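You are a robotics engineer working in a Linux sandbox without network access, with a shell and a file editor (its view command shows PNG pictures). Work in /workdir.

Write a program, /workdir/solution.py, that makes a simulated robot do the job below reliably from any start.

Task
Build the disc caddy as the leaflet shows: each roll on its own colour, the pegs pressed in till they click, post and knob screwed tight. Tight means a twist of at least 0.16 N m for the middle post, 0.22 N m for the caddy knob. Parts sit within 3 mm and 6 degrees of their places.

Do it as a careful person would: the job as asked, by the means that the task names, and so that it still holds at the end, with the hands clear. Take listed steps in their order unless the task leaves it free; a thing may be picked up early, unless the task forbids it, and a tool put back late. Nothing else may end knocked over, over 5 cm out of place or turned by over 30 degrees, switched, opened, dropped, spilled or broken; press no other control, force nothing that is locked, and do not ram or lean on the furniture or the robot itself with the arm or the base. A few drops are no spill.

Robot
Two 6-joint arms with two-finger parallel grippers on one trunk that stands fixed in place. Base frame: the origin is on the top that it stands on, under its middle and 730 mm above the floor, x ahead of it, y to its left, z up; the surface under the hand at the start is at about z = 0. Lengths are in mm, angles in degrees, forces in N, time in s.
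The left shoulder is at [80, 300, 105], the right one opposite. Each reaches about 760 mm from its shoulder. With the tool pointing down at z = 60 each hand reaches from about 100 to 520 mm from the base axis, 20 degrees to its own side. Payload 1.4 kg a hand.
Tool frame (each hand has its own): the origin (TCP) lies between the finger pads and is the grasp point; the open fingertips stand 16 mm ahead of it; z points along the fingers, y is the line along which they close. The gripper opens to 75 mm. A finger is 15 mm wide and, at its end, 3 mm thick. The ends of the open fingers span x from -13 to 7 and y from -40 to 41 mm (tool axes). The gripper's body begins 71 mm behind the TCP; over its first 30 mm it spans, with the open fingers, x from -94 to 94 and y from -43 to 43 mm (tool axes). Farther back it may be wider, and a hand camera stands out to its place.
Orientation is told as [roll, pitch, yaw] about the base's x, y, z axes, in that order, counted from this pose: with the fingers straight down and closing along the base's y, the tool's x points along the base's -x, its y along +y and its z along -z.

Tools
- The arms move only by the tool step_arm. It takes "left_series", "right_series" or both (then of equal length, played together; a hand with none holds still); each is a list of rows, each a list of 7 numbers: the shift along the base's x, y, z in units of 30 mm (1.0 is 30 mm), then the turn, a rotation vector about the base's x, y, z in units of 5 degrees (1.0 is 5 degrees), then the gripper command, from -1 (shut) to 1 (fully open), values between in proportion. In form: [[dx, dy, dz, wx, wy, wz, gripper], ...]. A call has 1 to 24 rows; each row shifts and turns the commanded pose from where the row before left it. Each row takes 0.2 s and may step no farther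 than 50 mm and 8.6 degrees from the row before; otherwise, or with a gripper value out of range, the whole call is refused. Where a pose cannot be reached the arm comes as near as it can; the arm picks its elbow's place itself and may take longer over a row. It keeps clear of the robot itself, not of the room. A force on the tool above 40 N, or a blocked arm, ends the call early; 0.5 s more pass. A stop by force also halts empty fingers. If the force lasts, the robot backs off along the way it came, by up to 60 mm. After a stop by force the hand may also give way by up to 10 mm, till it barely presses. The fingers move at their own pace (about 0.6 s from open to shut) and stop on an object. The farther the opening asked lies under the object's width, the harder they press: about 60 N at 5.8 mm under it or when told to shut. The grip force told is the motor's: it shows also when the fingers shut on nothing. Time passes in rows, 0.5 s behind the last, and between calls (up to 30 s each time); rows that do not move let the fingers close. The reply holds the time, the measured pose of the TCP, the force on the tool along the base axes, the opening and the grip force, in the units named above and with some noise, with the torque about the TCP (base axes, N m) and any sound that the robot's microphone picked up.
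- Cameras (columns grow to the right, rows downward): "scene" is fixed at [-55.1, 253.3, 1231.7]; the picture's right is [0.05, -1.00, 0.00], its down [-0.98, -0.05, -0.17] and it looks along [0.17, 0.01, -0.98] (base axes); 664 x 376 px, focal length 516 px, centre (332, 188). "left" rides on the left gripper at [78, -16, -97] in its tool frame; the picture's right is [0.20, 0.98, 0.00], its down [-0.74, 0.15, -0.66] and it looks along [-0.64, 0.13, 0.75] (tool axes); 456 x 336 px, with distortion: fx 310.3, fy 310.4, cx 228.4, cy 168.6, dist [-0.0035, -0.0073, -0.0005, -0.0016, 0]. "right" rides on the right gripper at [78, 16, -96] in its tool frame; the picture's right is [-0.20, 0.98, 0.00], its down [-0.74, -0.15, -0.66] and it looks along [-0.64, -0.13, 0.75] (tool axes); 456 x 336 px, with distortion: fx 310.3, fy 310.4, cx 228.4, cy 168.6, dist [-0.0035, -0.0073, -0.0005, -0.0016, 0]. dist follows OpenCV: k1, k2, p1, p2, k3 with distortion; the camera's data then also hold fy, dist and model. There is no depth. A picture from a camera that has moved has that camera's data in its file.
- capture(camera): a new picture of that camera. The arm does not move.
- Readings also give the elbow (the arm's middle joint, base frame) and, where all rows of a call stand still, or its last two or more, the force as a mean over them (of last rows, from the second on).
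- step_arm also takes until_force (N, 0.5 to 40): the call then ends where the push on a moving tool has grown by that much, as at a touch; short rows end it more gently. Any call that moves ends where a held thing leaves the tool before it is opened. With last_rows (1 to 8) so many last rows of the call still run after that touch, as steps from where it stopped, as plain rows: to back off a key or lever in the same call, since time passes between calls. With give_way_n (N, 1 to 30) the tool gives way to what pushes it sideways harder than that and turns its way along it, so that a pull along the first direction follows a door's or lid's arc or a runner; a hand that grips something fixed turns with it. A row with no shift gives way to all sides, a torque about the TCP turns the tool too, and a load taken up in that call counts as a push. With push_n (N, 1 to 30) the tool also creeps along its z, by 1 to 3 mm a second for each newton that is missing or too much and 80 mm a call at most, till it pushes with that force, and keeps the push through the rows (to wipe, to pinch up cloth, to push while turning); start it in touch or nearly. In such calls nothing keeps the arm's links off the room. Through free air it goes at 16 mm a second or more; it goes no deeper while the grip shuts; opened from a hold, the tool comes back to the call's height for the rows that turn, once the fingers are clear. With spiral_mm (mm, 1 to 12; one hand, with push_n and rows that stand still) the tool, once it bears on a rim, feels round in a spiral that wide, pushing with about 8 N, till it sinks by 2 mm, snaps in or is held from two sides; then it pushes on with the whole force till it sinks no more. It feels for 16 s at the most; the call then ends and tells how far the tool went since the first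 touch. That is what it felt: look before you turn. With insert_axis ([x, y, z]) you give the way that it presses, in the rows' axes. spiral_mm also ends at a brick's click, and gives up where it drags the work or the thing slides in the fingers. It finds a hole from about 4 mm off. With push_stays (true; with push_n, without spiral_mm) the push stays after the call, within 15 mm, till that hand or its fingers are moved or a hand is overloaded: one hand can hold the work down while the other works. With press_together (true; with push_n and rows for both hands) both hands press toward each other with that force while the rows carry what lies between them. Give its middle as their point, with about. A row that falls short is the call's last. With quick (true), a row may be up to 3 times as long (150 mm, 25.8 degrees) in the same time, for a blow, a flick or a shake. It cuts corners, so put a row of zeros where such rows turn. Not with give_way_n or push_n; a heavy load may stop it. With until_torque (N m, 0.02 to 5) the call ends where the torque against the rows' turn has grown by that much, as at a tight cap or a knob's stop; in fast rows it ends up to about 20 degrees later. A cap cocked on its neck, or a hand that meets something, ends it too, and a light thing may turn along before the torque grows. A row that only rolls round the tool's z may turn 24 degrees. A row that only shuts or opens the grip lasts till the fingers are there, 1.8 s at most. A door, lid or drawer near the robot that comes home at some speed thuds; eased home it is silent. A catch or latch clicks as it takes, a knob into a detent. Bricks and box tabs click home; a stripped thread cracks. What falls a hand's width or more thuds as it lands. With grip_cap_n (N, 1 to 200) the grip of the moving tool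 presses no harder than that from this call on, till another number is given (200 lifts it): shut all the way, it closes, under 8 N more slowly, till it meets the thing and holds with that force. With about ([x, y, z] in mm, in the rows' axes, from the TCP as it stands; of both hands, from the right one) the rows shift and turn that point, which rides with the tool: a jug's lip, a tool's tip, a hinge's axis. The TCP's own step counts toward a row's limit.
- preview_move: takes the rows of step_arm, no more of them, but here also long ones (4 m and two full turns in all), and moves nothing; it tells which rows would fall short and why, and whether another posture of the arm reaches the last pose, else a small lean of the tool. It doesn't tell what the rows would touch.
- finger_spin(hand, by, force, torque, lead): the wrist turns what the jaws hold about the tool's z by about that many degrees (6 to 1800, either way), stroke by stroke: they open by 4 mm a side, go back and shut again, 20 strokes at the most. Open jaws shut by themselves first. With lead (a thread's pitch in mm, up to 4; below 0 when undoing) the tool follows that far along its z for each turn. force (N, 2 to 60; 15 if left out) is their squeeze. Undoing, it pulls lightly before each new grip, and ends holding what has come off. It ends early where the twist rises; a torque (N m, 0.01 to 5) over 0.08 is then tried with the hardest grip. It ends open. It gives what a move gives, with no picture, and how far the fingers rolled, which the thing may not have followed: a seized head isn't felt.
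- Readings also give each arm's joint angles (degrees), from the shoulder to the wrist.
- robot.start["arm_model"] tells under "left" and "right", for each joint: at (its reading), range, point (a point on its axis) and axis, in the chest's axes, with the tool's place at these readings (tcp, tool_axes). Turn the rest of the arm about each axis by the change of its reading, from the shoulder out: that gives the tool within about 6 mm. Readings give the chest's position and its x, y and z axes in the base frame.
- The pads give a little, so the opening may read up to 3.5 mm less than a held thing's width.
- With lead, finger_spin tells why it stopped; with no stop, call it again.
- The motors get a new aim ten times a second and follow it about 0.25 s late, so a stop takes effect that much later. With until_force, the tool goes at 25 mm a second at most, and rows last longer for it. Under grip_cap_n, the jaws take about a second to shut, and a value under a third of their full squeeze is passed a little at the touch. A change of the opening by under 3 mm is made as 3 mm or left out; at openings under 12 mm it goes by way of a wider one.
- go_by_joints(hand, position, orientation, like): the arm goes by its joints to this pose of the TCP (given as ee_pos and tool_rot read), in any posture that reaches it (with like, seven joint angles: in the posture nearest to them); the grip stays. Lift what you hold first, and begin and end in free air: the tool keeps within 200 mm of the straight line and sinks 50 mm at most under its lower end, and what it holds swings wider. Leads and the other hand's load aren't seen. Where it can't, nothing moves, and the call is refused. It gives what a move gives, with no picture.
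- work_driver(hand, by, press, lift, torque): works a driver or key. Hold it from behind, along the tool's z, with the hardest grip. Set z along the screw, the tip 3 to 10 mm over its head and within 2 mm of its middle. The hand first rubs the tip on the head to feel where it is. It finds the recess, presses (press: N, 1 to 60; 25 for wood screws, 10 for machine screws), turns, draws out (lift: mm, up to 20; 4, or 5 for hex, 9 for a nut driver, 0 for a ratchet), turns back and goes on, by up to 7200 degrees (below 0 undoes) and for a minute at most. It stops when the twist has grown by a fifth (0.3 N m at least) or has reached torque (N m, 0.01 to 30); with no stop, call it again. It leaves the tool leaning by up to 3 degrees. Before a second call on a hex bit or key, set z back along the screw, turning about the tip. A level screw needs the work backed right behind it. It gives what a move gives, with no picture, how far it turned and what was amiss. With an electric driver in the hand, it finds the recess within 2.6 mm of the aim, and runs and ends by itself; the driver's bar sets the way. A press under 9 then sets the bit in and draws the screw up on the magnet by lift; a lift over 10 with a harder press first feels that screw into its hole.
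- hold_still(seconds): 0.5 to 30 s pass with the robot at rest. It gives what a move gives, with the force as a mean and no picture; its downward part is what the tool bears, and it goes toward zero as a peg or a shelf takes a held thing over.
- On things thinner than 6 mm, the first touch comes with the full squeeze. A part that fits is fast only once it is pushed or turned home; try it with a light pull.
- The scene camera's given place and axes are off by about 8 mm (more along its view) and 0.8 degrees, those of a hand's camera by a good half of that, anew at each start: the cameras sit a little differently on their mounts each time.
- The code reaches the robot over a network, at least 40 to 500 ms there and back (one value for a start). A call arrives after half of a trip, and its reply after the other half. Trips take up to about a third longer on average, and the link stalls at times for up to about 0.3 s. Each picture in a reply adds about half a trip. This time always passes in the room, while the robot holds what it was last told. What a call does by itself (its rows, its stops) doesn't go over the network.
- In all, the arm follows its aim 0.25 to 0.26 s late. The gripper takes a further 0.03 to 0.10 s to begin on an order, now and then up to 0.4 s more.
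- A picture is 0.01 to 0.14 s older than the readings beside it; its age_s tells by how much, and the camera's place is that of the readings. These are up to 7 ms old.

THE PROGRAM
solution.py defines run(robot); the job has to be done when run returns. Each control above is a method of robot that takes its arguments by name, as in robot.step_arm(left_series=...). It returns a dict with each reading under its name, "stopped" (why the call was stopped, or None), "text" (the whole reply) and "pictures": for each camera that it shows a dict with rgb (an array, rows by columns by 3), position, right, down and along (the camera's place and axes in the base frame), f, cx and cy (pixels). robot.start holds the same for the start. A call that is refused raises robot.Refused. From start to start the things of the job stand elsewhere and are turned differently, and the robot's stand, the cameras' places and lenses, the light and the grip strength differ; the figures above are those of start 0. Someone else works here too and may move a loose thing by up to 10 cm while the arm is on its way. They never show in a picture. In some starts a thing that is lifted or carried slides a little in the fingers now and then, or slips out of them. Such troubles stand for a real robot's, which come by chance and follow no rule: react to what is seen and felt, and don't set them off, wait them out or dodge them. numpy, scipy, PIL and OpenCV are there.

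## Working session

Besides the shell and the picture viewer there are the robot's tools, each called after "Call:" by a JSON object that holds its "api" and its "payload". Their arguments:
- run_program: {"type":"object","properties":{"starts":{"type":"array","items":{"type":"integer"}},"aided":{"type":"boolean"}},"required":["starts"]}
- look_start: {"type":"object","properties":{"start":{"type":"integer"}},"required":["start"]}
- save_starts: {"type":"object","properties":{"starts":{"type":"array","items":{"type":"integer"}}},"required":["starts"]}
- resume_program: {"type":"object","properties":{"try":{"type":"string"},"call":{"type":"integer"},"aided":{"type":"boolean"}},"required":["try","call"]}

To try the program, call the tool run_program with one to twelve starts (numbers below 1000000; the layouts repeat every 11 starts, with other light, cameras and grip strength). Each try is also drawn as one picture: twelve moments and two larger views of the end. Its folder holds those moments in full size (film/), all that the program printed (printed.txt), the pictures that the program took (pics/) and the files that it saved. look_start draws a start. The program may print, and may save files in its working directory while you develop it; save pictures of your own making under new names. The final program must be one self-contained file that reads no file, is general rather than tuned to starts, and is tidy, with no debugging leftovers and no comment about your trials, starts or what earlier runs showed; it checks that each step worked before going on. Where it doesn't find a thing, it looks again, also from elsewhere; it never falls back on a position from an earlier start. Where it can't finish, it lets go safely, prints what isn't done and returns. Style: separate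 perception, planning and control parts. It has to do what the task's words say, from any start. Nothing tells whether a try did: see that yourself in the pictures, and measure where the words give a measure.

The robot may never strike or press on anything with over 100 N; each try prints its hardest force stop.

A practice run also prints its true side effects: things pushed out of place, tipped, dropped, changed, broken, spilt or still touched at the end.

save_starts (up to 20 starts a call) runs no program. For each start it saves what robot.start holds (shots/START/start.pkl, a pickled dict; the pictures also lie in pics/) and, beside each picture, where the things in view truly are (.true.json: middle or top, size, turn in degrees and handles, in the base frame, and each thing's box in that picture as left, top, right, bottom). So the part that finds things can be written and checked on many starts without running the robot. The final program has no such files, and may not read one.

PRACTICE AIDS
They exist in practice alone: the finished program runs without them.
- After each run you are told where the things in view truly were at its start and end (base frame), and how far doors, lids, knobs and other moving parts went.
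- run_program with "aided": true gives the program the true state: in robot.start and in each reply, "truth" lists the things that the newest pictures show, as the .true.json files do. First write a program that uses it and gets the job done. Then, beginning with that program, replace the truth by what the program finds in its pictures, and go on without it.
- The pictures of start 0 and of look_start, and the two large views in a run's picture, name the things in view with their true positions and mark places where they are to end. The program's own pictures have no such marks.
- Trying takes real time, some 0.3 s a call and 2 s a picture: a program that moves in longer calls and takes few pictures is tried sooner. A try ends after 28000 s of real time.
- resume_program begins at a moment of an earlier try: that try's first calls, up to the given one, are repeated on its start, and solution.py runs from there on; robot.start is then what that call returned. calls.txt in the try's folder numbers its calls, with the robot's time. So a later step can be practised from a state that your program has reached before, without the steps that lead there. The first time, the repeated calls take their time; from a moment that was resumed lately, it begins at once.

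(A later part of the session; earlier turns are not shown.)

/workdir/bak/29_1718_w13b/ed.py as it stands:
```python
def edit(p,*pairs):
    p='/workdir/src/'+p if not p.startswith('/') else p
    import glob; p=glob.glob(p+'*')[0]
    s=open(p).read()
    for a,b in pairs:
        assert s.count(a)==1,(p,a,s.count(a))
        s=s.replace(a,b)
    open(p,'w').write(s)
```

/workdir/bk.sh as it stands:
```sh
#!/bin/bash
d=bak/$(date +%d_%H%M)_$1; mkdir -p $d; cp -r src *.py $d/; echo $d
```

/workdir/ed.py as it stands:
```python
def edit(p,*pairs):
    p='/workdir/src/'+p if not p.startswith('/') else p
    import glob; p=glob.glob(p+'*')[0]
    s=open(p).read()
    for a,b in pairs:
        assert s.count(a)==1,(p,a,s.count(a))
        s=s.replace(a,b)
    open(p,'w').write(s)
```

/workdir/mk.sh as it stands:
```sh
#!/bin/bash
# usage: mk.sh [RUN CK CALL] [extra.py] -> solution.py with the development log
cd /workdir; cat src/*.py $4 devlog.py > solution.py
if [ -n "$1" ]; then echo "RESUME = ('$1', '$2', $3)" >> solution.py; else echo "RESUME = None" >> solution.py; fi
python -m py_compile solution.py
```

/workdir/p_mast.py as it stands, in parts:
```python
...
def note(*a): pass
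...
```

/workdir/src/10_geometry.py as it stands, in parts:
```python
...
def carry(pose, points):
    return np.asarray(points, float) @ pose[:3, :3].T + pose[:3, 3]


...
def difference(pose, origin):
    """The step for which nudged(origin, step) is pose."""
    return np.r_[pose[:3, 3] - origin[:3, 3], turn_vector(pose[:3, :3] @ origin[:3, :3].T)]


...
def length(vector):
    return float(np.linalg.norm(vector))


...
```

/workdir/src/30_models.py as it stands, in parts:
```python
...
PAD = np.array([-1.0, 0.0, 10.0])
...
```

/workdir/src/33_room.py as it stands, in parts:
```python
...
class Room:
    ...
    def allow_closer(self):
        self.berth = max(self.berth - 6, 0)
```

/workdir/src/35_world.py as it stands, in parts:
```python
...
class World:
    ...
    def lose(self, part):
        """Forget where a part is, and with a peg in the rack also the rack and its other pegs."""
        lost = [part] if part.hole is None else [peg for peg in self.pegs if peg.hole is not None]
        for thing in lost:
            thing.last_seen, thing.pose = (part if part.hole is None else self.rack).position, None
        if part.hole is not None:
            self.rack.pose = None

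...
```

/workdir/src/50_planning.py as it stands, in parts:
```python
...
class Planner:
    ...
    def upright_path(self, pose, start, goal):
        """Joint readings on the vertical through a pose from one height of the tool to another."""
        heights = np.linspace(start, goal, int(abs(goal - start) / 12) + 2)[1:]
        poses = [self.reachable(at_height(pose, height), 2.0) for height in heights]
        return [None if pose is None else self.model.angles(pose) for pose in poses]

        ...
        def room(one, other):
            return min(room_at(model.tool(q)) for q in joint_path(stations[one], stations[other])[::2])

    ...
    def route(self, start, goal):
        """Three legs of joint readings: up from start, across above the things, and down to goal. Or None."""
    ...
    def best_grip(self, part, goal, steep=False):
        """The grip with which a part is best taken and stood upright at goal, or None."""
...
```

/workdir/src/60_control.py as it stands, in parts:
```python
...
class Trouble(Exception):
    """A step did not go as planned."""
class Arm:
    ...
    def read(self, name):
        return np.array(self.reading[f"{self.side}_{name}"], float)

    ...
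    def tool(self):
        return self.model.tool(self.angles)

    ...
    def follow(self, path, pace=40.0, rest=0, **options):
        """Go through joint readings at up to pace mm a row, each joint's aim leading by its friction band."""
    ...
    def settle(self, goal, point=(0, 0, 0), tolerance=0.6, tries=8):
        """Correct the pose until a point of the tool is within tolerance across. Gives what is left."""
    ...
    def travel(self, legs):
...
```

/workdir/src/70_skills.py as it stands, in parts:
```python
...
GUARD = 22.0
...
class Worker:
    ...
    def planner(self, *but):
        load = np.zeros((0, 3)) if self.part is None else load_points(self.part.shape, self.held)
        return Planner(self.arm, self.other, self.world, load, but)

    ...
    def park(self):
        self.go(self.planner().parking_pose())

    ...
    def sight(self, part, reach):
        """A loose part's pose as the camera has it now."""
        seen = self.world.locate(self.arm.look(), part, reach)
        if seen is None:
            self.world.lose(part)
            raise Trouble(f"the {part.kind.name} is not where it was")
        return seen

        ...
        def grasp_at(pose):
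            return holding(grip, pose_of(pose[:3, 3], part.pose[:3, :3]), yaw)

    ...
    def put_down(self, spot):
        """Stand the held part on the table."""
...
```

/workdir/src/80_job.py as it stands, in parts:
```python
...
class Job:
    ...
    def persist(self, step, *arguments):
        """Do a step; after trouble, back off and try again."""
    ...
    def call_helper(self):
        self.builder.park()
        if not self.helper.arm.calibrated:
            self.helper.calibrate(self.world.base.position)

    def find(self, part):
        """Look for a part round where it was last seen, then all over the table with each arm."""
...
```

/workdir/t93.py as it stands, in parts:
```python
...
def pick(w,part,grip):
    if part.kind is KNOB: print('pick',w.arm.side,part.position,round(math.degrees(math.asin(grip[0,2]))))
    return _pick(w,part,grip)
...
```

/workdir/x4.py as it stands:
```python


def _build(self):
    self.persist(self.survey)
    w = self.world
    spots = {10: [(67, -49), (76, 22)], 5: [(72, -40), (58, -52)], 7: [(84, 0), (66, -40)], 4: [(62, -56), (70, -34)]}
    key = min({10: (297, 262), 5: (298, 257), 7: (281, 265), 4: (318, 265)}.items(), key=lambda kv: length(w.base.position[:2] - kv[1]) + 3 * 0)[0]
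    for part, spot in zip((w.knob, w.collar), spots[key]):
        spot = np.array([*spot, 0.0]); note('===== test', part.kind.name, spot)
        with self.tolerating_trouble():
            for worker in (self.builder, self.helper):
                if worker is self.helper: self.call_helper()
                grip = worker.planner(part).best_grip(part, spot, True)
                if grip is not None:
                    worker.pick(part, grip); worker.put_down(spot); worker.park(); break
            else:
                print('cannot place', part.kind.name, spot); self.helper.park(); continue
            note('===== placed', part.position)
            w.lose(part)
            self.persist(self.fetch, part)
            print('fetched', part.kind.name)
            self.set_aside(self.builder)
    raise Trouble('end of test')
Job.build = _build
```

View /workdir/tmp/c137.png

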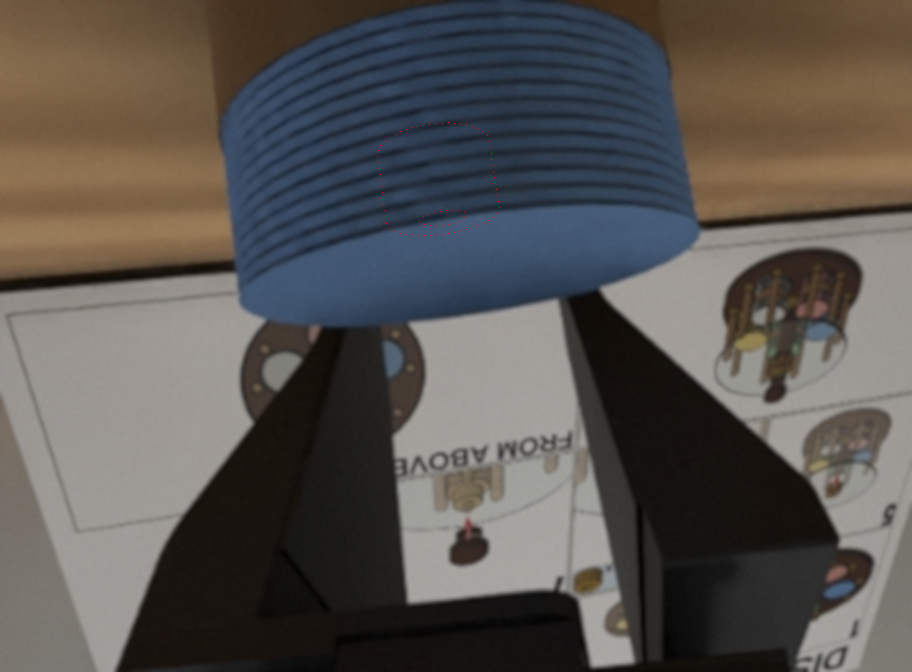

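```bash
cd /workdir && python - <<'P'
from ed import edit
edit('70',("""        self.part = self.held = self.gripped = self.slack = self.aim = None
""","""        self.part = self.held = self.gripped = self.slack = None
"""),
("""    def go(self, goal):
        if goal is None:
            raise Trouble("a pose is out of reach")
        self.aim = goal
        self.arm.travel(self.planner().route(self.arm.tool, goal))
        self.aim = None

    def sink_to(self, goal, **options):
        \"\"\"Go down the vertical through a pose.\"\"\"
        self.aim = goal
        self.arm.follow(self.planner().upright_path(goal, self.arm.tool[2, 3], goal[2, 3]), 20, 1, **options)
        if self.arm.hindered or self.arm.tool[2, 3] > goal[2, 3] + 25:
            raise Trouble("something is in the way down")
        self.aim = None
""","""    @contextlib.contextmanager
    def aiming_at(self, pose):
        \"\"\"After trouble at a pose or on the way to it, the planner will prefer other poses.\"\"\"
        try:
            yield
        except (Trouble, self.arm.robot.Refused):
            self.world.setbacks.append(pose)
            raise

    def go(self, goal):
        if goal is None:
            raise Trouble("a pose is out of reach")
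        with self.aiming_at(goal):
            self.arm.travel(self.planner().route(self.arm.tool, goal))

    def sink_to(self, goal, **options):
        \"\"\"Go down the vertical through a pose.\"\"\"
        with self.aiming_at(goal):
            self.arm.follow(self.planner().upright_path(goal, self.arm.tool[2, 3], goal[2, 3]), 20, 1, **options)
            if self.arm.hindered or self.arm.tool[2, 3] > goal[2, 3] + 25:
                raise Trouble("something is in the way down")
"""),
("""        self.sink_to(grasp_at(self.sight(part, 8)), until_force=GUARD)
        for _ in range(3):
            seen = self.sight(part, 5)
            grasp = grasp_at(seen)
            miss = length(carry(grasp, PAD) - carry(arm.tool, PAD))
            note("grasp miss", miss, difference(grasp, arm.tool)[3:])  # DEV
            arm.settle(grasp, PAD, 0.9, 3)
            if miss < 3:
                break
""","""        with self.aiming_at(arm.tool):
            self.sink_to(grasp_at(self.sight(part, 8)), until_force=GUARD)
            for _ in range(3):
                seen = self.sight(part, 5)
                grasp = grasp_at(seen)
                miss = length(carry(grasp, PAD) - carry(arm.tool, PAD))
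                note("grasp miss", miss, difference(grasp, arm.tool)[3:])  # DEV
                arm.settle(grasp, PAD, 0.9, 3)
                if miss < 3:
                    break
"""),
("""        if self.aim is not None:
            self.world.setbacks.append(self.aim)
""",""))
edit('80',("""        self.world.room.allow_closer()
        raise Trouble(f"the {part.kind.name} is out of reach")
""","""        if not self.world.room.allow_closer():
            self.world.lose(part)
        raise Trouble(f"the {part.kind.name} is out of reach")
"""))
edit('33',("""    def allow_closer(self):
        self.berth = max(self.berth - 6, 0)
""","""    def allow_closer(self):
        \"\"\"Keep less far from walls and leaflets. Gives whether there was any distance left to give up.\"\"\"
        before, self.berth = self.berth, max(self.berth - 6, 0)
        return self.berth < before
"""))
P
grep -n "\.aim\b" src/* ; grep -n "note(\"grip" src/*; sed -i 's/^    for part, spot in zip((w.knob, w.collar), spots\[key\]):/    for part, spot in zip((w.collar,), spots[key][1:]):/; s/^        with self.tolerating_trouble():$/        with self.tolerating_trouble():/' x4.py && python - <<'P'
s=open('/workdir/x4.py').read()
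a=s.index("            for worker in"); b=s.index("            note('===== placed'")
s=s[:a]+"""            def place():
                if part.pose is None: self.find(part)
                for worker in (self.builder, self.helper):
                    if worker is self.helper: self.call_helper()
                    grip = worker.planner(part).best_grip(part, spot, True)
                    if grip is not None:
                        worker.pick(part, grip); worker.put_down(spot); return worker.park()
                print('cannot place', part.kind.name, spot); self.helper.park()
            self.persist(place)
"""+s[b:]
s=s.replace("5: [(72, -40), (58, -52)]","5: [(72, -40), (64, -55)]").replace("(76, 22)","(80, 22)")
open('/workdir/x4.py','w').write(s)
P
./mk.sh && timeout 400 python3 fake.py 9 | tail -2; ./mk.sh "" "" "" x4.py; ./bk.sh w13c
```

```text
src/50_planning.py:346:        note("grip", kind.name, None if best is None else round(math.degrees(math.asin(-best[0, 2]))), round(rank))  # DEV
9 t 1101 calls 512 pv 151 cpu 58 {'joint': (1.8, 'peg', 300), 'hand': (1.5, 'knob', 469, ('[260, 47, 104, 118]', [158.0, -75.0, 30.0], 'pick>sink_to')), 'load': (-8.0, 'post', 66, ('room', [415.0, 1.0, 118.0], 'start_thread>bring>go'))}
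bak/29_1757_w13c
```

Call:
{"api": "run_program", "payload": {"starts": [137,142], "aided": true}}

```text
start 137: the program ran to its end; ended at 175 s after 109 calls; force stops 0; side effects: none; picture: runs/068_start137/film.png
truly, at the start (base frame, mm): caddy base middle [298.0, 257.0, 18.0], turned -81.0 degrees; disc roll middle [337.0, -38.0, 24.0], turned 119.0 degrees; disc roll middle [122.0, 160.0, 24.0], turned 117.0 degrees; disc roll middle [252.0, 74.0, 24.0], turned 88.0 degrees; disc roll middle [156.0, 62.0, 24.0], turned 56.0 degrees; disc roll middle [370.0, 69.0, 24.0], turned 111.0 degrees; caddy lid middle [414.0, 531.0, 13.0], turned 82.0 degrees; brass collar middle [436.0, 86.0, 8.0], turned 100.0 degrees; guide peg middle [184.0, 581.0, 48.0], turned 58.0 degrees; guide peg middle [163.0, 548.0, 48.0], turned 58.0 degrees; guide peg middle [141.0, 514.0, 48.0], turned 58.0 degrees; guide peg middle [120.0, 480.0, 48.0], turned 58.0 degrees; guide peg middle [98.0, 447.0, 48.0], turned 58.0 degrees; guide peg middle [225.0, 556.0, 48.0], turned 58.0 degrees; guide peg middle [203.0, 522.0, 48.0], turned 58.0 degrees; guide peg middle [182.0, 488.0, 48.0], turned 58.0 degrees
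truly, at the end (base frame, mm): caddy base middle [298.0, 257.0, 18.0], turned -81.0 degrees; disc roll middle [337.0, -38.0, 24.0], turned 119.0 degrees; disc roll middle [122.0, 160.0, 24.0], turned 117.0 degrees; disc roll middle [252.0, 74.0, 24.0], turned 88.0 degrees; disc roll middle [156.0, 62.0, 24.0], turned 56.0 degrees; disc roll middle [370.0, 69.0, 24.0], turned 111.0 degrees; caddy lid middle [414.0, 531.0, 13.0], turned 82.0 degrees; brass collar middle [215.0, 9.0, 8.0], turned -19.0 degrees; guide peg middle [225.0, 556.0, 48.0], turned 58.0 degrees; guide peg middle [203.0, 522.0, 48.0], turned 58.0 degrees; guide peg middle [182.0, 488.0, 48.0], turned 58.0 degrees; guide peg middle [160.0, 454.0, 48.0], turned 58.0 degrees; guide peg middle [139.0, 421.0, 48.0], turned 58.0 degrees; middle post middle [437.0, -74.0, 72.0], turned 79.0 degrees; caddy knob middle [176.0, -55.0, 19.0], turned 89.0 degrees; peg block middle [162.0, 501.0, 9.0], turned -122.0 degrees
cannot place collar [ 64. -55.   0.]
fetched collar
Stopped: end of test
Not done: post, green roll, blue roll, pink roll, white roll, yellow roll, peg, peg, peg, peg, peg, peg, peg, peg, peg, peg, lid, collar, knob

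start 142: the program ran to its end; ended at 364 s after 183 calls; force stops 0; side effects: none; picture: runs/068_start142/film.png
truly, at the start (base frame, mm): caddy base middle [297.0, 262.0, 18.0], turned -93.0 degrees; disc roll middle [290.0, 10.0, 24.0], turned 77.0 degrees; disc roll middle [125.0, 133.0, 24.0], turned 101.0 degrees; disc roll middle [273.0, 84.0, 24.0], turned 86.0 degrees; disc roll middle [187.0, 2.0, 24.0], turned 50.0 degrees; disc roll middle [384.0, 95.0, 24.0], turned 72.0 degrees; caddy lid middle [433.0, 531.0, 13.0], turned 90.0 degrees; brass collar middle [352.0, -2.0, 8.0], turned 79.0 degrees; guide peg middle [121.0, 588.0, 48.0], turned 108.0 degrees; guide peg middle [133.0, 550.0, 48.0], turned 108.0 degrees; guide peg middle [146.0, 512.0, 48.0], turned 108.0 degrees; guide peg middle [158.0, 474.0, 48.0], turned 108.0 degrees; middle post middle [436.0, -24.0, 72.0], turned 111.0 degrees; caddy knob middle [132.0, -75.0, 19.0], turned 62.0 degrees; blossom disc middle [381.0, -288.0, 35.0], turned -90.0 degrees; blossom disc middle [343.0, -288.0, 35.0], turned -90.0 degrees
truly, at the end (base frame, mm): caddy base middle [297.0, 262.0, 18.0], turned -93.0 degrees; disc roll middle [125.0, 133.0, 24.0], turned 101.0 degrees; disc roll middle [273.0, 84.0, 24.0], turned 86.0 degrees; disc roll middle [187.0, 2.0, 24.0], turned 50.0 degrees; caddy lid middle [433.0, 531.0, 13.0], turned 90.0 degrees; brass collar middle [268.0, 554.0, 8.0], turned 1.0 degrees; guide peg middle [121.0, 588.0, 48.0], turned 108.0 degrees; guide peg middle [133.0, 550.0, 48.0], turned 108.0 degrees; guide peg middle [146.0, 512.0, 48.0], turned 108.0 degrees; guide peg middle [167.0, 603.0, 48.0], turned 108.0 degrees; guide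 peg middle [179.0, 565.0, 48.0], turned 108.0 degrees; guide peg middle [191.0, 527.0, 48.0], turned 108.0 degrees; middle post middle [436.0, -24.0, 72.0], turned 111.0 degrees; caddy knob middle [132.0, -75.0, 19.0], turned 62.0 degrees; blossom disc middle [229.0, -288.0, 35.0], turned -90.0 degrees; peg block middle [169.0, 519.0, 9.0], turned -72.0 degrees
Trouble: stopped on the way: stopped in row 11 (left hand): the held thing left the tool; the commanded pose is now the measured one
fetched collar
Stopped: end of test
Not done: post, green roll, blue roll, pink roll, white roll, yellow roll, peg, peg, peg, peg, peg, peg, peg, peg, peg, peg, lid, collar, knob
```

```bash
cd /workdir && ./mk.sh && grep -c "end of test" solution.py
```

```text
0
```

Call:
{"api": "run_program", "payload": {"starts": [154,155,156,157,158,159,160,161,162,163,164,165]}}

```text
start 154: the program ran to its end; ended at 1403 s after 926 calls; force stops 0; side effects: none; picture: runs/069_start154/film.png
truly, at the start (base frame, mm): caddy base middle [283.0, 427.0, 18.0], turned -92.0 degrees; disc roll middle [227.0, 147.0, 24.0], turned 96.0 degrees; disc roll middle [172.0, 244.0, 24.0], turned 96.0 degrees; disc roll middle [243.0, 248.0, 24.0], turned 85.0 degrees; disc roll middle [114.0, 126.0, 24.0], turned 86.0 degrees; disc roll middle [351.0, 251.0, 24.0], turned 100.0 degrees; caddy lid middle [321.0, 715.0, 13.0], turned 97.0 degrees; brass collar middle [365.0, 179.0, 8.0], turned 81.0 degrees; guide peg middle [72.0, 715.0, 48.0], turned 90.0 degrees; guide peg middle [72.0, 675.0, 48.0], turned 90.0 degrees; guide peg middle [72.0, 635.0, 48.0], turned 90.0 degrees; guide peg middle [72.0, 595.0, 48.0], turned 90.0 degrees; guide peg middle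 [72.0, 555.0, 48.0], turned 90.0 degrees; guide peg middle [120.0, 715.0, 48.0], turned 90.0 degrees; guide peg middle [120.0, 675.0, 48.0], turned 90.0 degrees; guide peg middle [120.0, 635.0, 48.0], turned 90.0 degrees
truly, at the end (base frame, mm): caddy base middle [283.0, 427.0, 18.0], turned -92.0 degrees; disc roll middle [225.0, 430.0, 46.0], turned 126.0 degrees; disc roll middle [262.0, 373.0, 46.0], turned 103.0 degrees; disc roll middle [328.0, 390.0, 46.0], turned 105.0 degrees; disc roll middle [332.0, 458.0, 46.0], turned 160.0 degrees; disc roll middle [268.0, 483.0, 46.0], turned 176.0 degrees; caddy lid middle [283.0, 427.0, 127.0], turned 59.0 degrees; brass collar middle [283.0, 427.0, 148.0], turned 144.0 degrees; guide peg middle [334.0, 355.0, 64.0], turned -75.0 degrees; guide peg middle [231.0, 356.0, 64.0], turned 16.0 degrees; guide peg middle [199.0, 455.0, 64.0], turned 50.0 degrees; guide peg middle [197.0, 406.0, 65.0], turned 67.0 degrees; guide peg middle [367.0, 454.0, 64.0], turned -59.0 degrees; guide peg middle [276.0, 339.0, 64.0], turned 20.0 degrees; guide peg middle [237.0, 502.0, 64.0], turned 60.0 degrees; guide peg middle [340.0, 494.0, 64.0], turned 33.0 degrees
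Trouble: the lid is not where it was
The caddy is built.

start 155: the program ran to its end; ended at 1356 s after 949 calls; force stops 0; side effects: none; picture: runs/069_start155/film.png
truly, at the start (base frame, mm): caddy base middle [271.0, 271.0, 18.0], turned -95.0 degrees; disc roll middle [274.0, -3.0, 24.0], turned 86.0 degrees; disc roll middle [100.0, 146.0, 24.0], turned 88.0 degrees; disc roll middle [259.0, 116.0, 24.0], turned 91.0 degrees; disc roll middle [122.0, 42.0, 24.0], turned 100.0 degrees; disc roll middle [364.0, 59.0, 24.0], turned 64.0 degrees; caddy lid middle [434.0, 539.0, 13.0], turned 82.0 degrees; brass collar middle [376.0, -11.0, 8.0], turned 64.0 degrees; guide peg middle [171.0, 600.0, 48.0], turned 96.0 degrees; guide peg middle [175.0, 561.0, 48.0], turned 96.0 degrees; guide peg middle [179.0, 521.0, 48.0], turned 96.0 degrees; guide peg middle [183.0, 481.0, 48.0], turned 96.0 degrees; guide peg middle [187.0, 441.0, 48.0], turned 96.0 degrees; guide peg middle [219.0, 605.0, 48.0], turned 96.0 degrees; guide peg middle [223.0, 565.0, 48.0], turned 96.0 degrees; guide peg middle [227.0, 526.0, 48.0], turned 96.0 degrees
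truly, at the end (base frame, mm): caddy base middle [271.0, 271.0, 18.0], turned -95.0 degrees; disc roll middle [213.0, 276.0, 46.0], turned 4.0 degrees; disc roll middle [248.0, 218.0, 46.0], turned 129.0 degrees; disc roll middle [314.0, 233.0, 46.0], turned 134.0 degrees; disc roll middle [320.0, 300.0, 46.0], turned 170.0 degrees; disc roll middle [258.0, 327.0, 46.0], turned -136.0 degrees; caddy lid middle [271.0, 271.0, 127.0], turned 41.0 degrees; brass collar middle [271.0, 271.0, 148.0], turned 104.0 degrees; guide peg middle [331.0, 336.0, 64.0], turned 63.0 degrees; guide peg middle [228.0, 349.0, 64.0], turned 21.0 degrees; guide peg middle [184.0, 255.0, 64.0], turned -19.0 degrees; guide peg middle [260.0, 184.0, 64.0], turned 11.0 degrees; guide peg middle [351.0, 234.0, 64.0], turned 48.0 degrees; guide peg middle [356.0, 294.0, 64.0], turned 77.0 degrees; guide peg middle [276.0, 359.0, 64.0], turned 42.0 degrees; guide peg middle [188.0, 303.0, 64.0], turned -21.0 degrees
Trouble: stopped on the way: stopped in row 5 (left hand): the held thing left the tool; the commanded pose is now the measured one
The caddy is built.

start 156: the program ran to its end; ended at 1317 s after 838 calls; force stops 0; side effects: none; picture: runs/069_start156/film.png
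truly, at the start (base frame, mm): caddy base middle [322.0, 357.0, 18.0], turned -95.0 degrees; disc roll middle [296.0, 115.0, 24.0], turned 97.0 degrees; disc roll middle [134.0, 224.0, 24.0], turned 99.0 degrees; disc roll middle [214.0, 187.0, 24.0], turned 93.0 degrees; disc roll middle [107.0, 121.0, 24.0], turned 54.0 degrees; disc roll middle [320.0, 184.0, 24.0], turned 91.0 degrees; caddy lid middle [427.0, 602.0, 13.0], turned 86.0 degrees; brass collar middle [354.0, 70.0, 8.0], turned 82.0 degrees; guide peg middle [164.0, 708.0, 48.0], turned 75.0 degrees; guide peg middle [154.0, 670.0, 48.0], turned 75.0 degrees; guide peg middle [144.0, 631.0, 48.0], turned 75.0 degrees; guide peg middle [133.0, 593.0, 48.0], turned 75.0 degrees; guide peg middle [123.0, 554.0, 48.0], turned 75.0 degrees; guide peg middle [211.0, 696.0, 48.0], turned 75.0 degrees; guide peg middle [200.0, 657.0, 48.0], turned 75.0 degrees; guide peg middle [190.0, 619.0, 48.0], turned 75.0 degrees
truly, at the end (base frame, mm): caddy base middle [322.0, 357.0, 18.0], turned -95.0 degrees; disc roll middle [265.0, 362.0, 46.0], turned -89.0 degrees; disc roll middle [300.0, 305.0, 46.0], turned -23.0 degrees; disc roll middle [365.0, 320.0, 46.0], turned 162.0 degrees; disc roll middle [372.0, 387.0, 46.0], turned 130.0 degrees; disc roll middle [309.0, 413.0, 46.0], turned 138.0 degrees; caddy lid middle [322.0, 357.0, 127.0], turned 59.0 degrees; brass collar middle [322.0, 357.0, 148.0], turned 125.0 degrees; guide peg middle [407.0, 380.0, 64.0], turned 111.0 degrees; guide peg middle [327.0, 445.0, 64.0], turned 54.0 degrees; guide peg middle [240.0, 389.0, 64.0], turned 21.0 degrees; guide peg middle [267.0, 288.0, 64.0], turned 2.0 degrees; guide peg middle [370.0, 283.0,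 64.0], turned -8.0 degrees; guide peg middle [383.0, 421.0, 64.0], turned 76.0 degrees; guide peg middle [280.0, 434.0, 64.0], turned 38.0 degrees; guide peg middle [235.0, 340.0, 64.0], turned 69.0 degrees
The caddy is built.

start 157: the program ran to its end; ended at 1359 s after 877 calls; force stops 0; side effects: none; picture: runs/069_start157/film.png
truly, at the start (base frame, mm): caddy base middle [297.0, 276.0, 18.0], turned -91.0 degrees; disc roll middle [321.0, 17.0, 24.0], turned 86.0 degrees; disc roll middle [115.0, 109.0, 24.0], turned 126.0 degrees; disc roll middle [290.0, 112.0, 24.0], turned 83.0 degrees; disc roll middle [209.0, 62.0, 24.0], turned 102.0 degrees; disc roll middle [372.0, 121.0, 24.0], turned 73.0 degrees; caddy lid middle [401.0, 532.0, 13.0], turned 95.0 degrees; brass collar middle [393.0, 35.0, 8.0], turned 101.0 degrees; guide peg middle [146.0, 588.0, 48.0], turned 95.0 degrees; guide peg middle [149.0, 548.0, 48.0], turned 95.0 degrees; guide peg middle [153.0, 508.0, 48.0], turned 95.0 degrees; guide peg middle [156.0, 468.0, 48.0], turned 95.0 degrees; guide peg middle [160.0, 429.0, 48.0], turned 95.0 degrees; guide peg middle [194.0, 592.0, 48.0], turned 95.0 degrees; guide peg middle [197.0, 552.0, 48.0], turned 95.0 degrees; guide peg middle [201.0, 512.0, 48.0], turned 95.0 degrees
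truly, at the end (base frame, mm): caddy base middle [296.0, 276.0, 18.0], turned -92.0 degrees; disc roll middle [238.0, 278.0, 46.0], turned 7.0 degrees; disc roll middle [276.0, 221.0, 46.0], turned 132.0 degrees; disc roll middle [341.0, 241.0, 46.0], turned 127.0 degrees; disc roll middle [343.0, 308.0, 46.0], turned 164.0 degrees; disc roll middle [279.0, 332.0, 46.0], turned 163.0 degrees; caddy lid middle [297.0, 276.0, 127.0], turned 54.0 degrees; brass collar middle [297.0, 277.0, 148.0], turned 135.0 degrees; guide peg middle [349.0, 205.0, 64.0], turned 28.0 degrees; guide peg middle [245.0, 204.0, 65.0], turned 32.0 degrees; guide peg middle [212.0, 303.0, 64.0], turned -35.0 degrees; guide peg middle [296.0, 365.0, 64.0], turned 41.0 degrees; guide peg middle [353.0, 344.0, 64.0], turned 16.0 degrees; guide peg middle [380.0, 304.0, 64.0], turned 54.0 degrees; guide peg middle [379.0, 244.0, 64.0], turned 36.0 degrees; guide peg middle [291.0, 188.0, 64.0], turned 9.0 degrees
The caddy is built.

start 158: the program ran to its end; ended at 1518 s after 909 calls; force stops 0; side effects: none; picture: runs/069_start158/film.png
truly, at the start (base frame, mm): caddy base middle [318.0, 265.0, 18.0], turned -88.0 degrees; disc roll middle [307.0, -5.0, 24.0], turned 89.0 degrees; disc roll middle [124.0, 135.0, 24.0], turned 84.0 degrees; disc roll middle [205.0, 107.0, 24.0], turned 104.0 degrees; disc roll middle [221.0, -4.0, 24.0], turned 100.0 degrees; disc roll middle [295.0, 74.0, 24.0], turned 96.0 degrees; caddy lid middle [432.0, 516.0, 13.0], turned 93.0 degrees; brass collar middle [397.0, 6.0, 8.0], turned 122.0 degrees; guide peg middle [171.0, 592.0, 48.0], turned 66.0 degrees; guide peg middle [155.0, 556.0, 48.0], turned 66.0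 degrees; guide peg middle [138.0, 519.0, 48.0], turned 66.0 degrees; guide peg middle [105.0, 447.0, 48.0], turned 66.0 degrees; guide peg middle [215.0, 573.0, 48.0], turned 66.0 degrees; guide peg middle [199.0, 536.0, 48.0], turned 66.0 degrees; guide peg middle [182.0, 500.0, 48.0], turned 66.0 degrees; guide peg middle [166.0, 463.0, 48.0], turned 66.0 degrees
truly, at the end (base frame, mm): caddy base middle [318.0, 265.0, 18.0], turned -88.0 degrees; disc roll middle [261.0, 263.0, 46.0], turned 11.0 degrees; disc roll middle [302.0, 209.0, 46.0], turned 127.0 degrees; disc roll middle [365.0, 232.0, 46.0], turned 83.0 degrees; disc roll middle [362.0, 300.0, 46.0], turned 161.0 degrees; disc roll middle [297.0, 320.0, 46.0], turned -148.0 degrees; caddy lid middle [318.0, 264.0, 127.0], turned 54.0 degrees; brass collar middle [317.0, 265.0, 148.0], turned 153.0 degrees; guide peg middle [399.0, 298.0, 65.0], turned 23.0 degrees; guide peg middle [375.0, 197.0, 64.0], turned -27.0 degrees; guide peg middle [271.0, 190.0, 64.0], turned -39.0 degrees; guide peg middle [232.0, 286.0, 64.0], turned 14.0 degrees; guide peg middle [311.0, 353.0, 64.0], turned -36.0 degrees; guide peg middle [402.0, 238.0, 64.0], turned 14.0 degrees; guide peg middle [318.0, 177.0, 64.0], turned -23.0 degrees; guide peg middle [234.0, 238.0, 64.0], turned -23.0 degrees
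The caddy is built.

start 159: the program ran to its end; ended at 1367 s after 927 calls; force stops 0; side effects: none; picture: runs/069_start159/film.png
truly, at the start (base frame, mm): caddy base middle [298.0, 257.0, 18.0], turned -81.0 degrees; disc roll middle [337.0, -38.0, 24.0], turned 119.0 degrees; disc roll middle [122.0, 160.0, 24.0], turned 117.0 degrees; disc roll middle [252.0, 74.0, 24.0], turned 88.0 degrees; disc roll middle [156.0, 62.0, 24.0], turned 56.0 degrees; disc roll middle [370.0, 69.0, 24.0], turned 111.0 degrees; caddy lid middle [414.0, 531.0, 13.0], turned 82.0 degrees; brass collar middle [436.0, 86.0, 8.0], turned 100.0 degrees; guide peg middle [184.0, 581.0, 48.0], turned 58.0 degrees; guide peg middle [163.0, 548.0, 48.0], turned 58.0 degrees; guide peg middle [141.0, 514.0, 48.0], turned 58.0 degrees; guide peg middle [120.0, 480.0, 48.0], turned 58.0 degrees; guide peg middle [98.0, 447.0, 48.0], turned 58.0 degrees; guide peg middle [225.0, 556.0, 48.0], turned 58.0 degrees; guide peg middle [203.0, 522.0, 48.0], turned 58.0 degrees; guide peg middle [182.0, 488.0, 48.0], turned 58.0 degrees
truly, at the end (base frame, mm): caddy base middle [298.0, 257.0, 18.0], turned -81.0 degrees; disc roll middle [240.0, 248.0, 46.0], turned 39.0 degrees; disc roll middle [288.0, 200.0, 46.0], turned 163.0 degrees; disc roll middle [349.0, 230.0, 46.0], turned 149.0 degrees; disc roll middle [338.0, 298.0, 46.0], turned 114.0 degrees; disc roll middle [271.0, 309.0, 46.0], turned -136.0 degrees; caddy lid middle [298.0, 257.0, 127.0], turned 39.0 degrees; brass collar middle [297.0, 257.0, 148.0], turned 162.0 degrees; guide peg middle [375.0, 299.0, 64.0], turned 2.0 degrees; guide peg middle [362.0, 196.0, 64.0], turned -28.0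 degrees; guide peg middle [260.0, 177.0, 64.0], turned -41.0 degrees; guide peg middle [210.0, 268.0, 64.0], turned -64.0 degrees; guide peg middle [281.0, 343.0, 64.0], turned -39.0 degrees; guide peg middle [384.0, 240.0, 65.0], turned 19.0 degrees; guide peg middle [308.0, 169.0, 64.0], turned -27.0 degrees; guide peg middle [218.0, 220.0, 64.0], turned -24.0 degrees
Trouble: the green roll is not where it was
The caddy is built.

start 160: the program ran to its end; ended at 1398 s after 1055 calls; force stops 0; side effects: none; picture: runs/069_start160/film.png
truly, at the start (base frame, mm): caddy base middle [248.0, 312.0, 18.0], turned -97.0 degrees; disc roll middle [270.0, 44.0, 24.0], turned 84.0 degrees; disc roll middle [156.0, 136.0, 24.0], turned 78.0 degrees; disc roll middle [254.0, 148.0, 24.0], turned 94.0 degrees; disc roll middle [190.0, 52.0, 24.0], turned 84.0 degrees; disc roll middle [374.0, 140.0, 24.0], turned 101.0 degrees; caddy lid middle [385.0, 576.0, 13.0], turned 86.0 degrees; brass collar middle [352.0, 52.0, 8.0], turned 107.0 degrees; guide peg middle [95.0, 658.0, 48.0], turned 104.0 degrees; guide peg middle [105.0, 619.0, 48.0], turned 104.0 degrees; guide peg middle [114.0, 581.0, 48.0], turned 104.0 degrees; guide peg middle [124.0, 542.0, 48.0], turned 104.0 degrees; guide peg middle [134.0, 503.0, 48.0], turned 104.0 degrees; guide peg middle [141.0, 670.0, 48.0], turned 104.0 degrees; guide peg middle [151.0, 631.0, 48.0], turned 104.0 degrees; guide peg middle [161.0, 592.0, 48.0], turned 104.0 degrees
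truly, at the end (base frame, mm): caddy base middle [248.0, 312.0, 18.0], turned -97.0 degrees; disc roll middle [190.0, 319.0, 46.0], turned -104.0 degrees; disc roll middle [224.0, 260.0, 46.0], turned 63.0 degrees; disc roll middle [290.0, 271.0, 46.0], turned 130.0 degrees; disc roll middle [298.0, 339.0, 46.0], turned 141.0 degrees; disc roll middle [236.0, 369.0, 46.0], turned -170.0 degrees; caddy lid middle [248.0, 312.0, 127.0], turned 49.0 degrees; brass collar middle [248.0, 312.0, 148.0], turned 160.0 degrees; guide peg middle [294.0, 236.0, 64.0], turned -75.0 degrees; guide peg middle [190.0, 245.0, 64.0], turned 29.0 degrees; guide peg middle [167.0, 347.0, 64.0], turned 86.0 degrees; guide peg middle [256.0, 400.0, 65.0], turned 31.0 degrees; guide peg middle [311.0, 374.0, 64.0], turned 51.0 degrees; guide peg middle [334.0, 332.0, 64.0], turned -73.0 degrees; guide peg middle [327.0, 272.0, 64.0], turned 34.0 degrees; guide peg middle [234.0, 225.0, 64.0], turned 7.0 degrees
Trouble: the knob is not where it was
The caddy is built.

start 161: the program ran to its end; ended at 1282 s after 881 calls; force stops 0; side effects: none; picture: runs/069_start161/film.png
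truly, at the start (base frame, mm): caddy base middle [281.0, 265.0, 18.0], turned -92.0 degrees; disc roll middle [305.0, 21.0, 24.0], turned 81.0 degrees; disc roll middle [94.0, 136.0, 24.0], turned 126.0 degrees; disc roll middle [303.0, 98.0, 24.0], turned 82.0 degrees; disc roll middle [195.0, -8.0, 24.0], turned 98.0 degrees; disc roll middle [392.0, 84.0, 24.0], turned 108.0 degrees; caddy lid middle [406.0, 522.0, 13.0], turned 89.0 degrees; brass collar middle [399.0, 4.0, 8.0], turned 110.0 degrees; guide peg middle [208.0, 626.0, 48.0], turned 69.0 degrees; guide peg middle [253.0, 609.0, 48.0], turned 69.0 degrees; guide peg middle [239.0, 572.0, 48.0], turned 69.0 degrees; middle post middle [319.0, -95.0, 72.0], turned 92.0 degrees; caddy knob middle [183.0, -99.0, 19.0], turned 108.0 degrees; blossom disc middle [381.0, -288.0, 35.0], turned -90.0 degrees; blossom disc middle [343.0, -288.0, 35.0], turned -90.0 degrees; blossom disc middle [305.0, -288.0, 35.0], turned -90.0 degrees
truly, at the end (base frame, mm): caddy base middle [281.0, 265.0, 18.0], turned -92.0 degrees; disc roll middle [224.0, 267.0, 46.0], turned -1.0 degrees; disc roll middle [262.0, 212.0, 46.0], turned 167.0 degrees; disc roll middle [326.0, 229.0, 46.0], turned 127.0 degrees; disc roll middle [329.0, 297.0, 46.0], turned 169.0 degrees; disc roll middle [265.0, 321.0, 46.0], turned -152.0 degrees; caddy lid middle [281.0, 266.0, 127.0], turned 46.0 degrees; brass collar middle [281.0, 266.0, 148.0], turned 146.0 degrees; guide peg middle [365.0, 292.0, 64.0], turned 81.0 degrees; guide peg middle [229.0, 194.0, 64.0], turned -30.0 degrees; guide peg middle [197.0, 293.0, 64.0], turned 34.0 degrees; guide peg middle [281.0, 354.0, 64.0], turned 7.0 degrees; guide peg middle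 [363.0, 232.0, 64.0], turned 51.0 degrees; guide peg middle [274.0, 177.0, 64.0], turned -25.0 degrees; guide peg middle [195.0, 244.0, 64.0], turned -52.0 degrees; guide peg middle [235.0, 340.0, 65.0], turned -7.0 degrees
The caddy is built.

start 162: the program ran to its end; ended at 1318 s after 905 calls; force stops 0; side effects: none; picture: runs/069_start162/film.png
truly, at the start (base frame, mm): caddy base middle [283.0, 153.0, 18.0], turned -83.0 degrees; disc roll middle [295.0, -97.0, 24.0], turned 89.0 degrees; disc roll middle [106.0, 83.0, 24.0], turned 96.0 degrees; disc roll middle [264.0, -15.0, 24.0], turned 115.0 degrees; disc roll middle [159.0, -103.0, 24.0], turned 69.0 degrees; disc roll middle [368.0, -12.0, 24.0], turned 88.0 degrees; caddy lid middle [419.0, 441.0, 13.0], turned 86.0 degrees; brass collar middle [385.0, -79.0, 8.0], turned 109.0 degrees; guide peg middle [146.0, 507.0, 48.0], turned 112.0 degrees; guide peg middle [161.0, 470.0, 48.0], turned 112.0 degrees; guide peg middle [176.0, 433.0, 48.0], turned 112.0 degrees; guide peg middle [192.0, 396.0, 48.0], turned 112.0 degrees; guide peg middle [207.0, 359.0, 48.0], turned 112.0 degrees; guide peg middle [190.0, 525.0, 48.0], turned 112.0 degrees; guide peg middle [205.0, 488.0, 48.0], turned 112.0 degrees; guide peg middle [221.0, 451.0, 48.0], turned 112.0 degrees
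truly, at the end (base frame, mm): caddy base middle [283.0, 153.0, 18.0], turned -83.0 degrees; disc roll middle [225.0, 146.0, 46.0], turned 16.0 degrees; disc roll middle [273.0, 97.0, 46.0], turned 110.0 degrees; disc roll middle [334.0, 127.0, 46.0], turned 105.0 degrees; disc roll middle [326.0, 193.0, 46.0], turned 149.0 degrees; disc roll middle [258.0, 206.0, 46.0], turned -153.0 degrees; caddy lid middle [283.0, 154.0, 127.0], turned 34.0 degrees; brass collar middle [283.0, 154.0, 148.0], turned 123.0 degrees; guide peg middle [328.0, 229.0, 64.0], turned 80.0 degrees; guide peg middle [224.0, 220.0, 64.0], turned 54.0 degrees; guide peg middle [201.0, 118.0, 64.0], turned -1.0 degrees; guide peg middle [291.0, 66.0, 64.0], turned -9.0 degrees; guide peg middle [369.0, 134.0, 64.0], turned 16.0 degrees; guide peg middle [361.0, 194.0, 64.0], turned 105.0 degrees; guide peg middle [268.0, 241.0, 64.0], turned 36.0 degrees; guide peg middle [195.0, 167.0, 65.0], turned 3.0 degrees
The caddy is built.

start 163: the program ran to its end; ended at 1472 s after 1058 calls; force stops 0; side effects: none; picture: runs/069_start163/film.png
truly, at the start (base frame, mm): caddy base middle [260.0, 47.0, 18.0], turned -88.0 degrees; disc roll middle [154.0, -114.0, 24.0], turned 102.0 degrees; disc roll middle [291.0, -107.0, 24.0], turned 88.0 degrees; disc roll middle [168.0, -195.0, 24.0], turned 83.0 degrees; disc roll middle [396.0, -104.0, 24.0], turned 94.0 degrees; caddy lid middle [482.0, 301.0, 13.0], turned 99.0 degrees; brass collar middle [375.0, -166.0, 8.0], turned 85.0 degrees; guide peg middle [189.0, 338.0, 48.0], turned 74.0 degrees; guide peg middle [177.0, 299.0, 48.0], turned 74.0 degrees; guide peg middle [166.0, 261.0, 48.0], turned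 74.0 degrees; guide peg middle [155.0, 222.0, 48.0], turned 74.0 degrees; guide peg middle [246.0, 362.0, 48.0], turned 74.0 degrees; guide peg middle [235.0, 324.0, 48.0], turned 74.0 degrees; guide peg middle [223.0, 286.0, 48.0], turned 74.0 degrees; guide peg middle [212.0, 247.0, 48.0], turned 74.0 degrees; guide peg middle [201.0, 209.0, 48.0], turned 74.0 degrees
truly, at the end (base frame, mm): caddy base middle [260.0, 47.0, 18.0], turned -88.0 degrees; disc roll middle [203.0, 46.0, 46.0], turned 133.0 degrees; disc roll middle [307.0, 13.0, 46.0], turned 74.0 degrees; disc roll middle [305.0, 82.0, 46.0], turned 85.0 degrees; disc roll middle [242.0, 102.0, 46.0], turned 111.0 degrees; caddy lid middle [260.0, 47.0, 127.0], turned 47.0 degrees; brass collar middle [260.0, 47.0, 148.0], turned 130.0 degrees; guide peg middle [317.0, -21.0, 64.0], turned 74.0 degrees; guide peg middle [175.0, 69.0, 64.0], turned -36.0 degrees; guide peg middle [255.0, 135.0, 64.0], turned 118.0 degrees; guide peg middle [344.0, 19.0, 64.0], turned -102.0 degrees; guide peg middle [209.0, 119.0, 65.0], turned 43.0 degrees; guide peg middle [313.0, 118.0, 64.0], turned 24.0 degrees; middle post middle [260.0, 47.0, 94.0], turned 170.0 degrees; caddy knob middle [260.0, 47.0, 175.0], turned -36.0 degrees; blossom disc middle [248.0, -388.0, 35.0], turned -90.0 degrees
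Trouble: the yellow roll is not where it was
Trouble: the knob cannot be taken
The caddy is built.

start 164: the program ran to its end; ended at 1335 s after 934 calls; force stops 0; side effects: none; picture: runs/069_start164/film.png
truly, at the start (base frame, mm): caddy base middle [297.0, 262.0, 18.0], turned -93.0 degrees; disc roll middle [290.0, 10.0, 24.0], turned 77.0 degrees; disc roll middle [125.0, 133.0, 24.0], turned 101.0 degrees; disc roll middle [273.0, 84.0, 24.0], turned 86.0 degrees; disc roll middle [187.0, 2.0, 24.0], turned 50.0 degrees; disc roll middle [384.0, 95.0, 24.0], turned 72.0 degrees; caddy lid middle [433.0, 531.0, 13.0], turned 90.0 degrees; brass collar middle [352.0, -2.0, 8.0], turned 79.0 degrees; guide peg middle [121.0, 588.0, 48.0], turned 108.0 degrees; guide peg middle [133.0, 550.0, 48.0], turned 108.0 degrees; guide peg middle [146.0, 512.0, 48.0], turned 108.0 degrees; guide peg middle [158.0, 474.0, 48.0], turned 108.0 degrees; guide peg middle [167.0, 603.0, 48.0], turned 108.0 degrees; guide peg middle [179.0, 565.0, 48.0], turned 108.0 degrees; guide peg middle [191.0, 527.0, 48.0], turned 108.0 degrees; guide peg middle [204.0, 489.0, 48.0], turned 108.0 degrees
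truly, at the end (base frame, mm): caddy base middle [297.0, 262.0, 18.0], turned -93.0 degrees; disc roll middle [239.0, 266.0, 46.0], turned -1.0 degrees; disc roll middle [276.0, 208.0, 46.0], turned 128.0 degrees; disc roll middle [342.0, 225.0, 46.0], turned 132.0 degrees; disc roll middle [346.0, 293.0, 46.0], turned 118.0 degrees; disc roll middle [283.0, 319.0, 46.0], turned 170.0 degrees; caddy lid middle [297.0, 262.0, 127.0], turned 49.0 degrees; brass collar middle [296.0, 262.0, 148.0], turned 114.0 degrees; guide peg middle [347.0, 190.0, 64.0], turned -39.0 degrees; guide peg middle [243.0, 192.0, 64.0], turned 42.0 degrees; guide peg middle [213.0, 291.0, 64.0], turned -26.0 degrees; guide peg middle [299.0, 350.0, 64.0], turned 48.0 degrees; guide peg middle [355.0, 328.0, 64.0], turned 60.0 degrees; guide peg middle [381.0, 288.0, 64.0], turned 76.0 degrees; guide peg middle [378.0, 227.0, 64.0], turned 44.0 degrees; guide peg middle [288.0, 174.0, 64.0], turned 17.0 degrees
The caddy is built.

start 165: the program ran to its end; ended at 1706 s after 948 calls; force stops 0; side effects: none; picture: runs/069_start165/film.png
truly, at the start (base frame, mm): caddy base middle [283.0, 427.0, 18.0], turned -92.0 degrees; disc roll middle [227.0, 147.0, 24.0], turned 96.0 degrees; disc roll middle [172.0, 244.0, 24.0], turned 96.0 degrees; disc roll middle [243.0, 248.0, 24.0], turned 85.0 degrees; disc roll middle [114.0, 126.0, 24.0], turned 86.0 degrees; disc roll middle [351.0, 251.0, 24.0], turned 100.0 degrees; caddy lid middle [321.0, 715.0, 13.0], turned 97.0 degrees; brass collar middle [365.0, 179.0, 8.0], turned 81.0 degrees; guide peg middle [72.0, 715.0, 48.0], turned 90.0 degrees; guide peg middle [72.0, 675.0, 48.0], turned 90.0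 degrees; guide peg middle [72.0, 635.0, 48.0], turned 90.0 degrees; guide peg middle [72.0, 595.0, 48.0], turned 90.0 degrees; guide peg middle [72.0, 555.0, 48.0], turned 90.0 degrees; guide peg middle [120.0, 715.0, 48.0], turned 90.0 degrees; guide peg middle [120.0, 675.0, 48.0], turned 90.0 degrees; guide peg middle [120.0, 635.0, 48.0], turned 90.0 degrees
truly, at the end (base frame, mm): caddy base middle [283.0, 427.0, 18.0], turned -92.0 degrees; disc roll middle [224.0, 428.0, 46.0], turned 126.0 degrees; disc roll middle [262.0, 373.0, 46.0], turned 104.0 degrees; disc roll middle [329.0, 391.0, 46.0], turned 105.0 degrees; disc roll middle [332.0, 459.0, 46.0], turned -156.0 degrees; disc roll middle [267.0, 482.0, 46.0], turned 176.0 degrees; caddy lid middle [321.0, 715.0, 13.0], turned 97.0 degrees; brass collar middle [365.0, 179.0, 8.0], turned 81.0 degrees; guide peg middle [334.0, 355.0, 64.0], turned -76.0 degrees; guide peg middle [231.0, 356.0, 64.0], turned 15.0 degrees; guide peg middle [199.0, 455.0, 64.0], turned 53.0 degrees; guide peg middle [303.0, 559.0, 16.0], turned -51.0 degrees; guide peg middle [73.0, 555.0, 48.0], turned 90.0 degrees; guide peg middle [367.0, 454.0, 64.0], turned -59.0 degrees; guide peg middle [365.0, 393.0, 64.0], turned 25.0 degrees; guide peg middle [276.0, 339.0, 64.0], turned 11.0 degrees
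Trouble: the peg did not click
Trouble: the peg is not where it was
Trouble: the peg is not where it was
Trouble: the peg is not where it was
Trouble: the fingers did not get the peg
Trouble: the base cannot be seen well enough
Trouble: stopped on the way: out of reach
Trouble: row 1 steps farther than a row can; nothing moved
Stopped: too many attempts at one step
Trouble: row 1 steps farther than a row can; nothing moved
Not done: peg, peg, peg, lid, collar, knob
```

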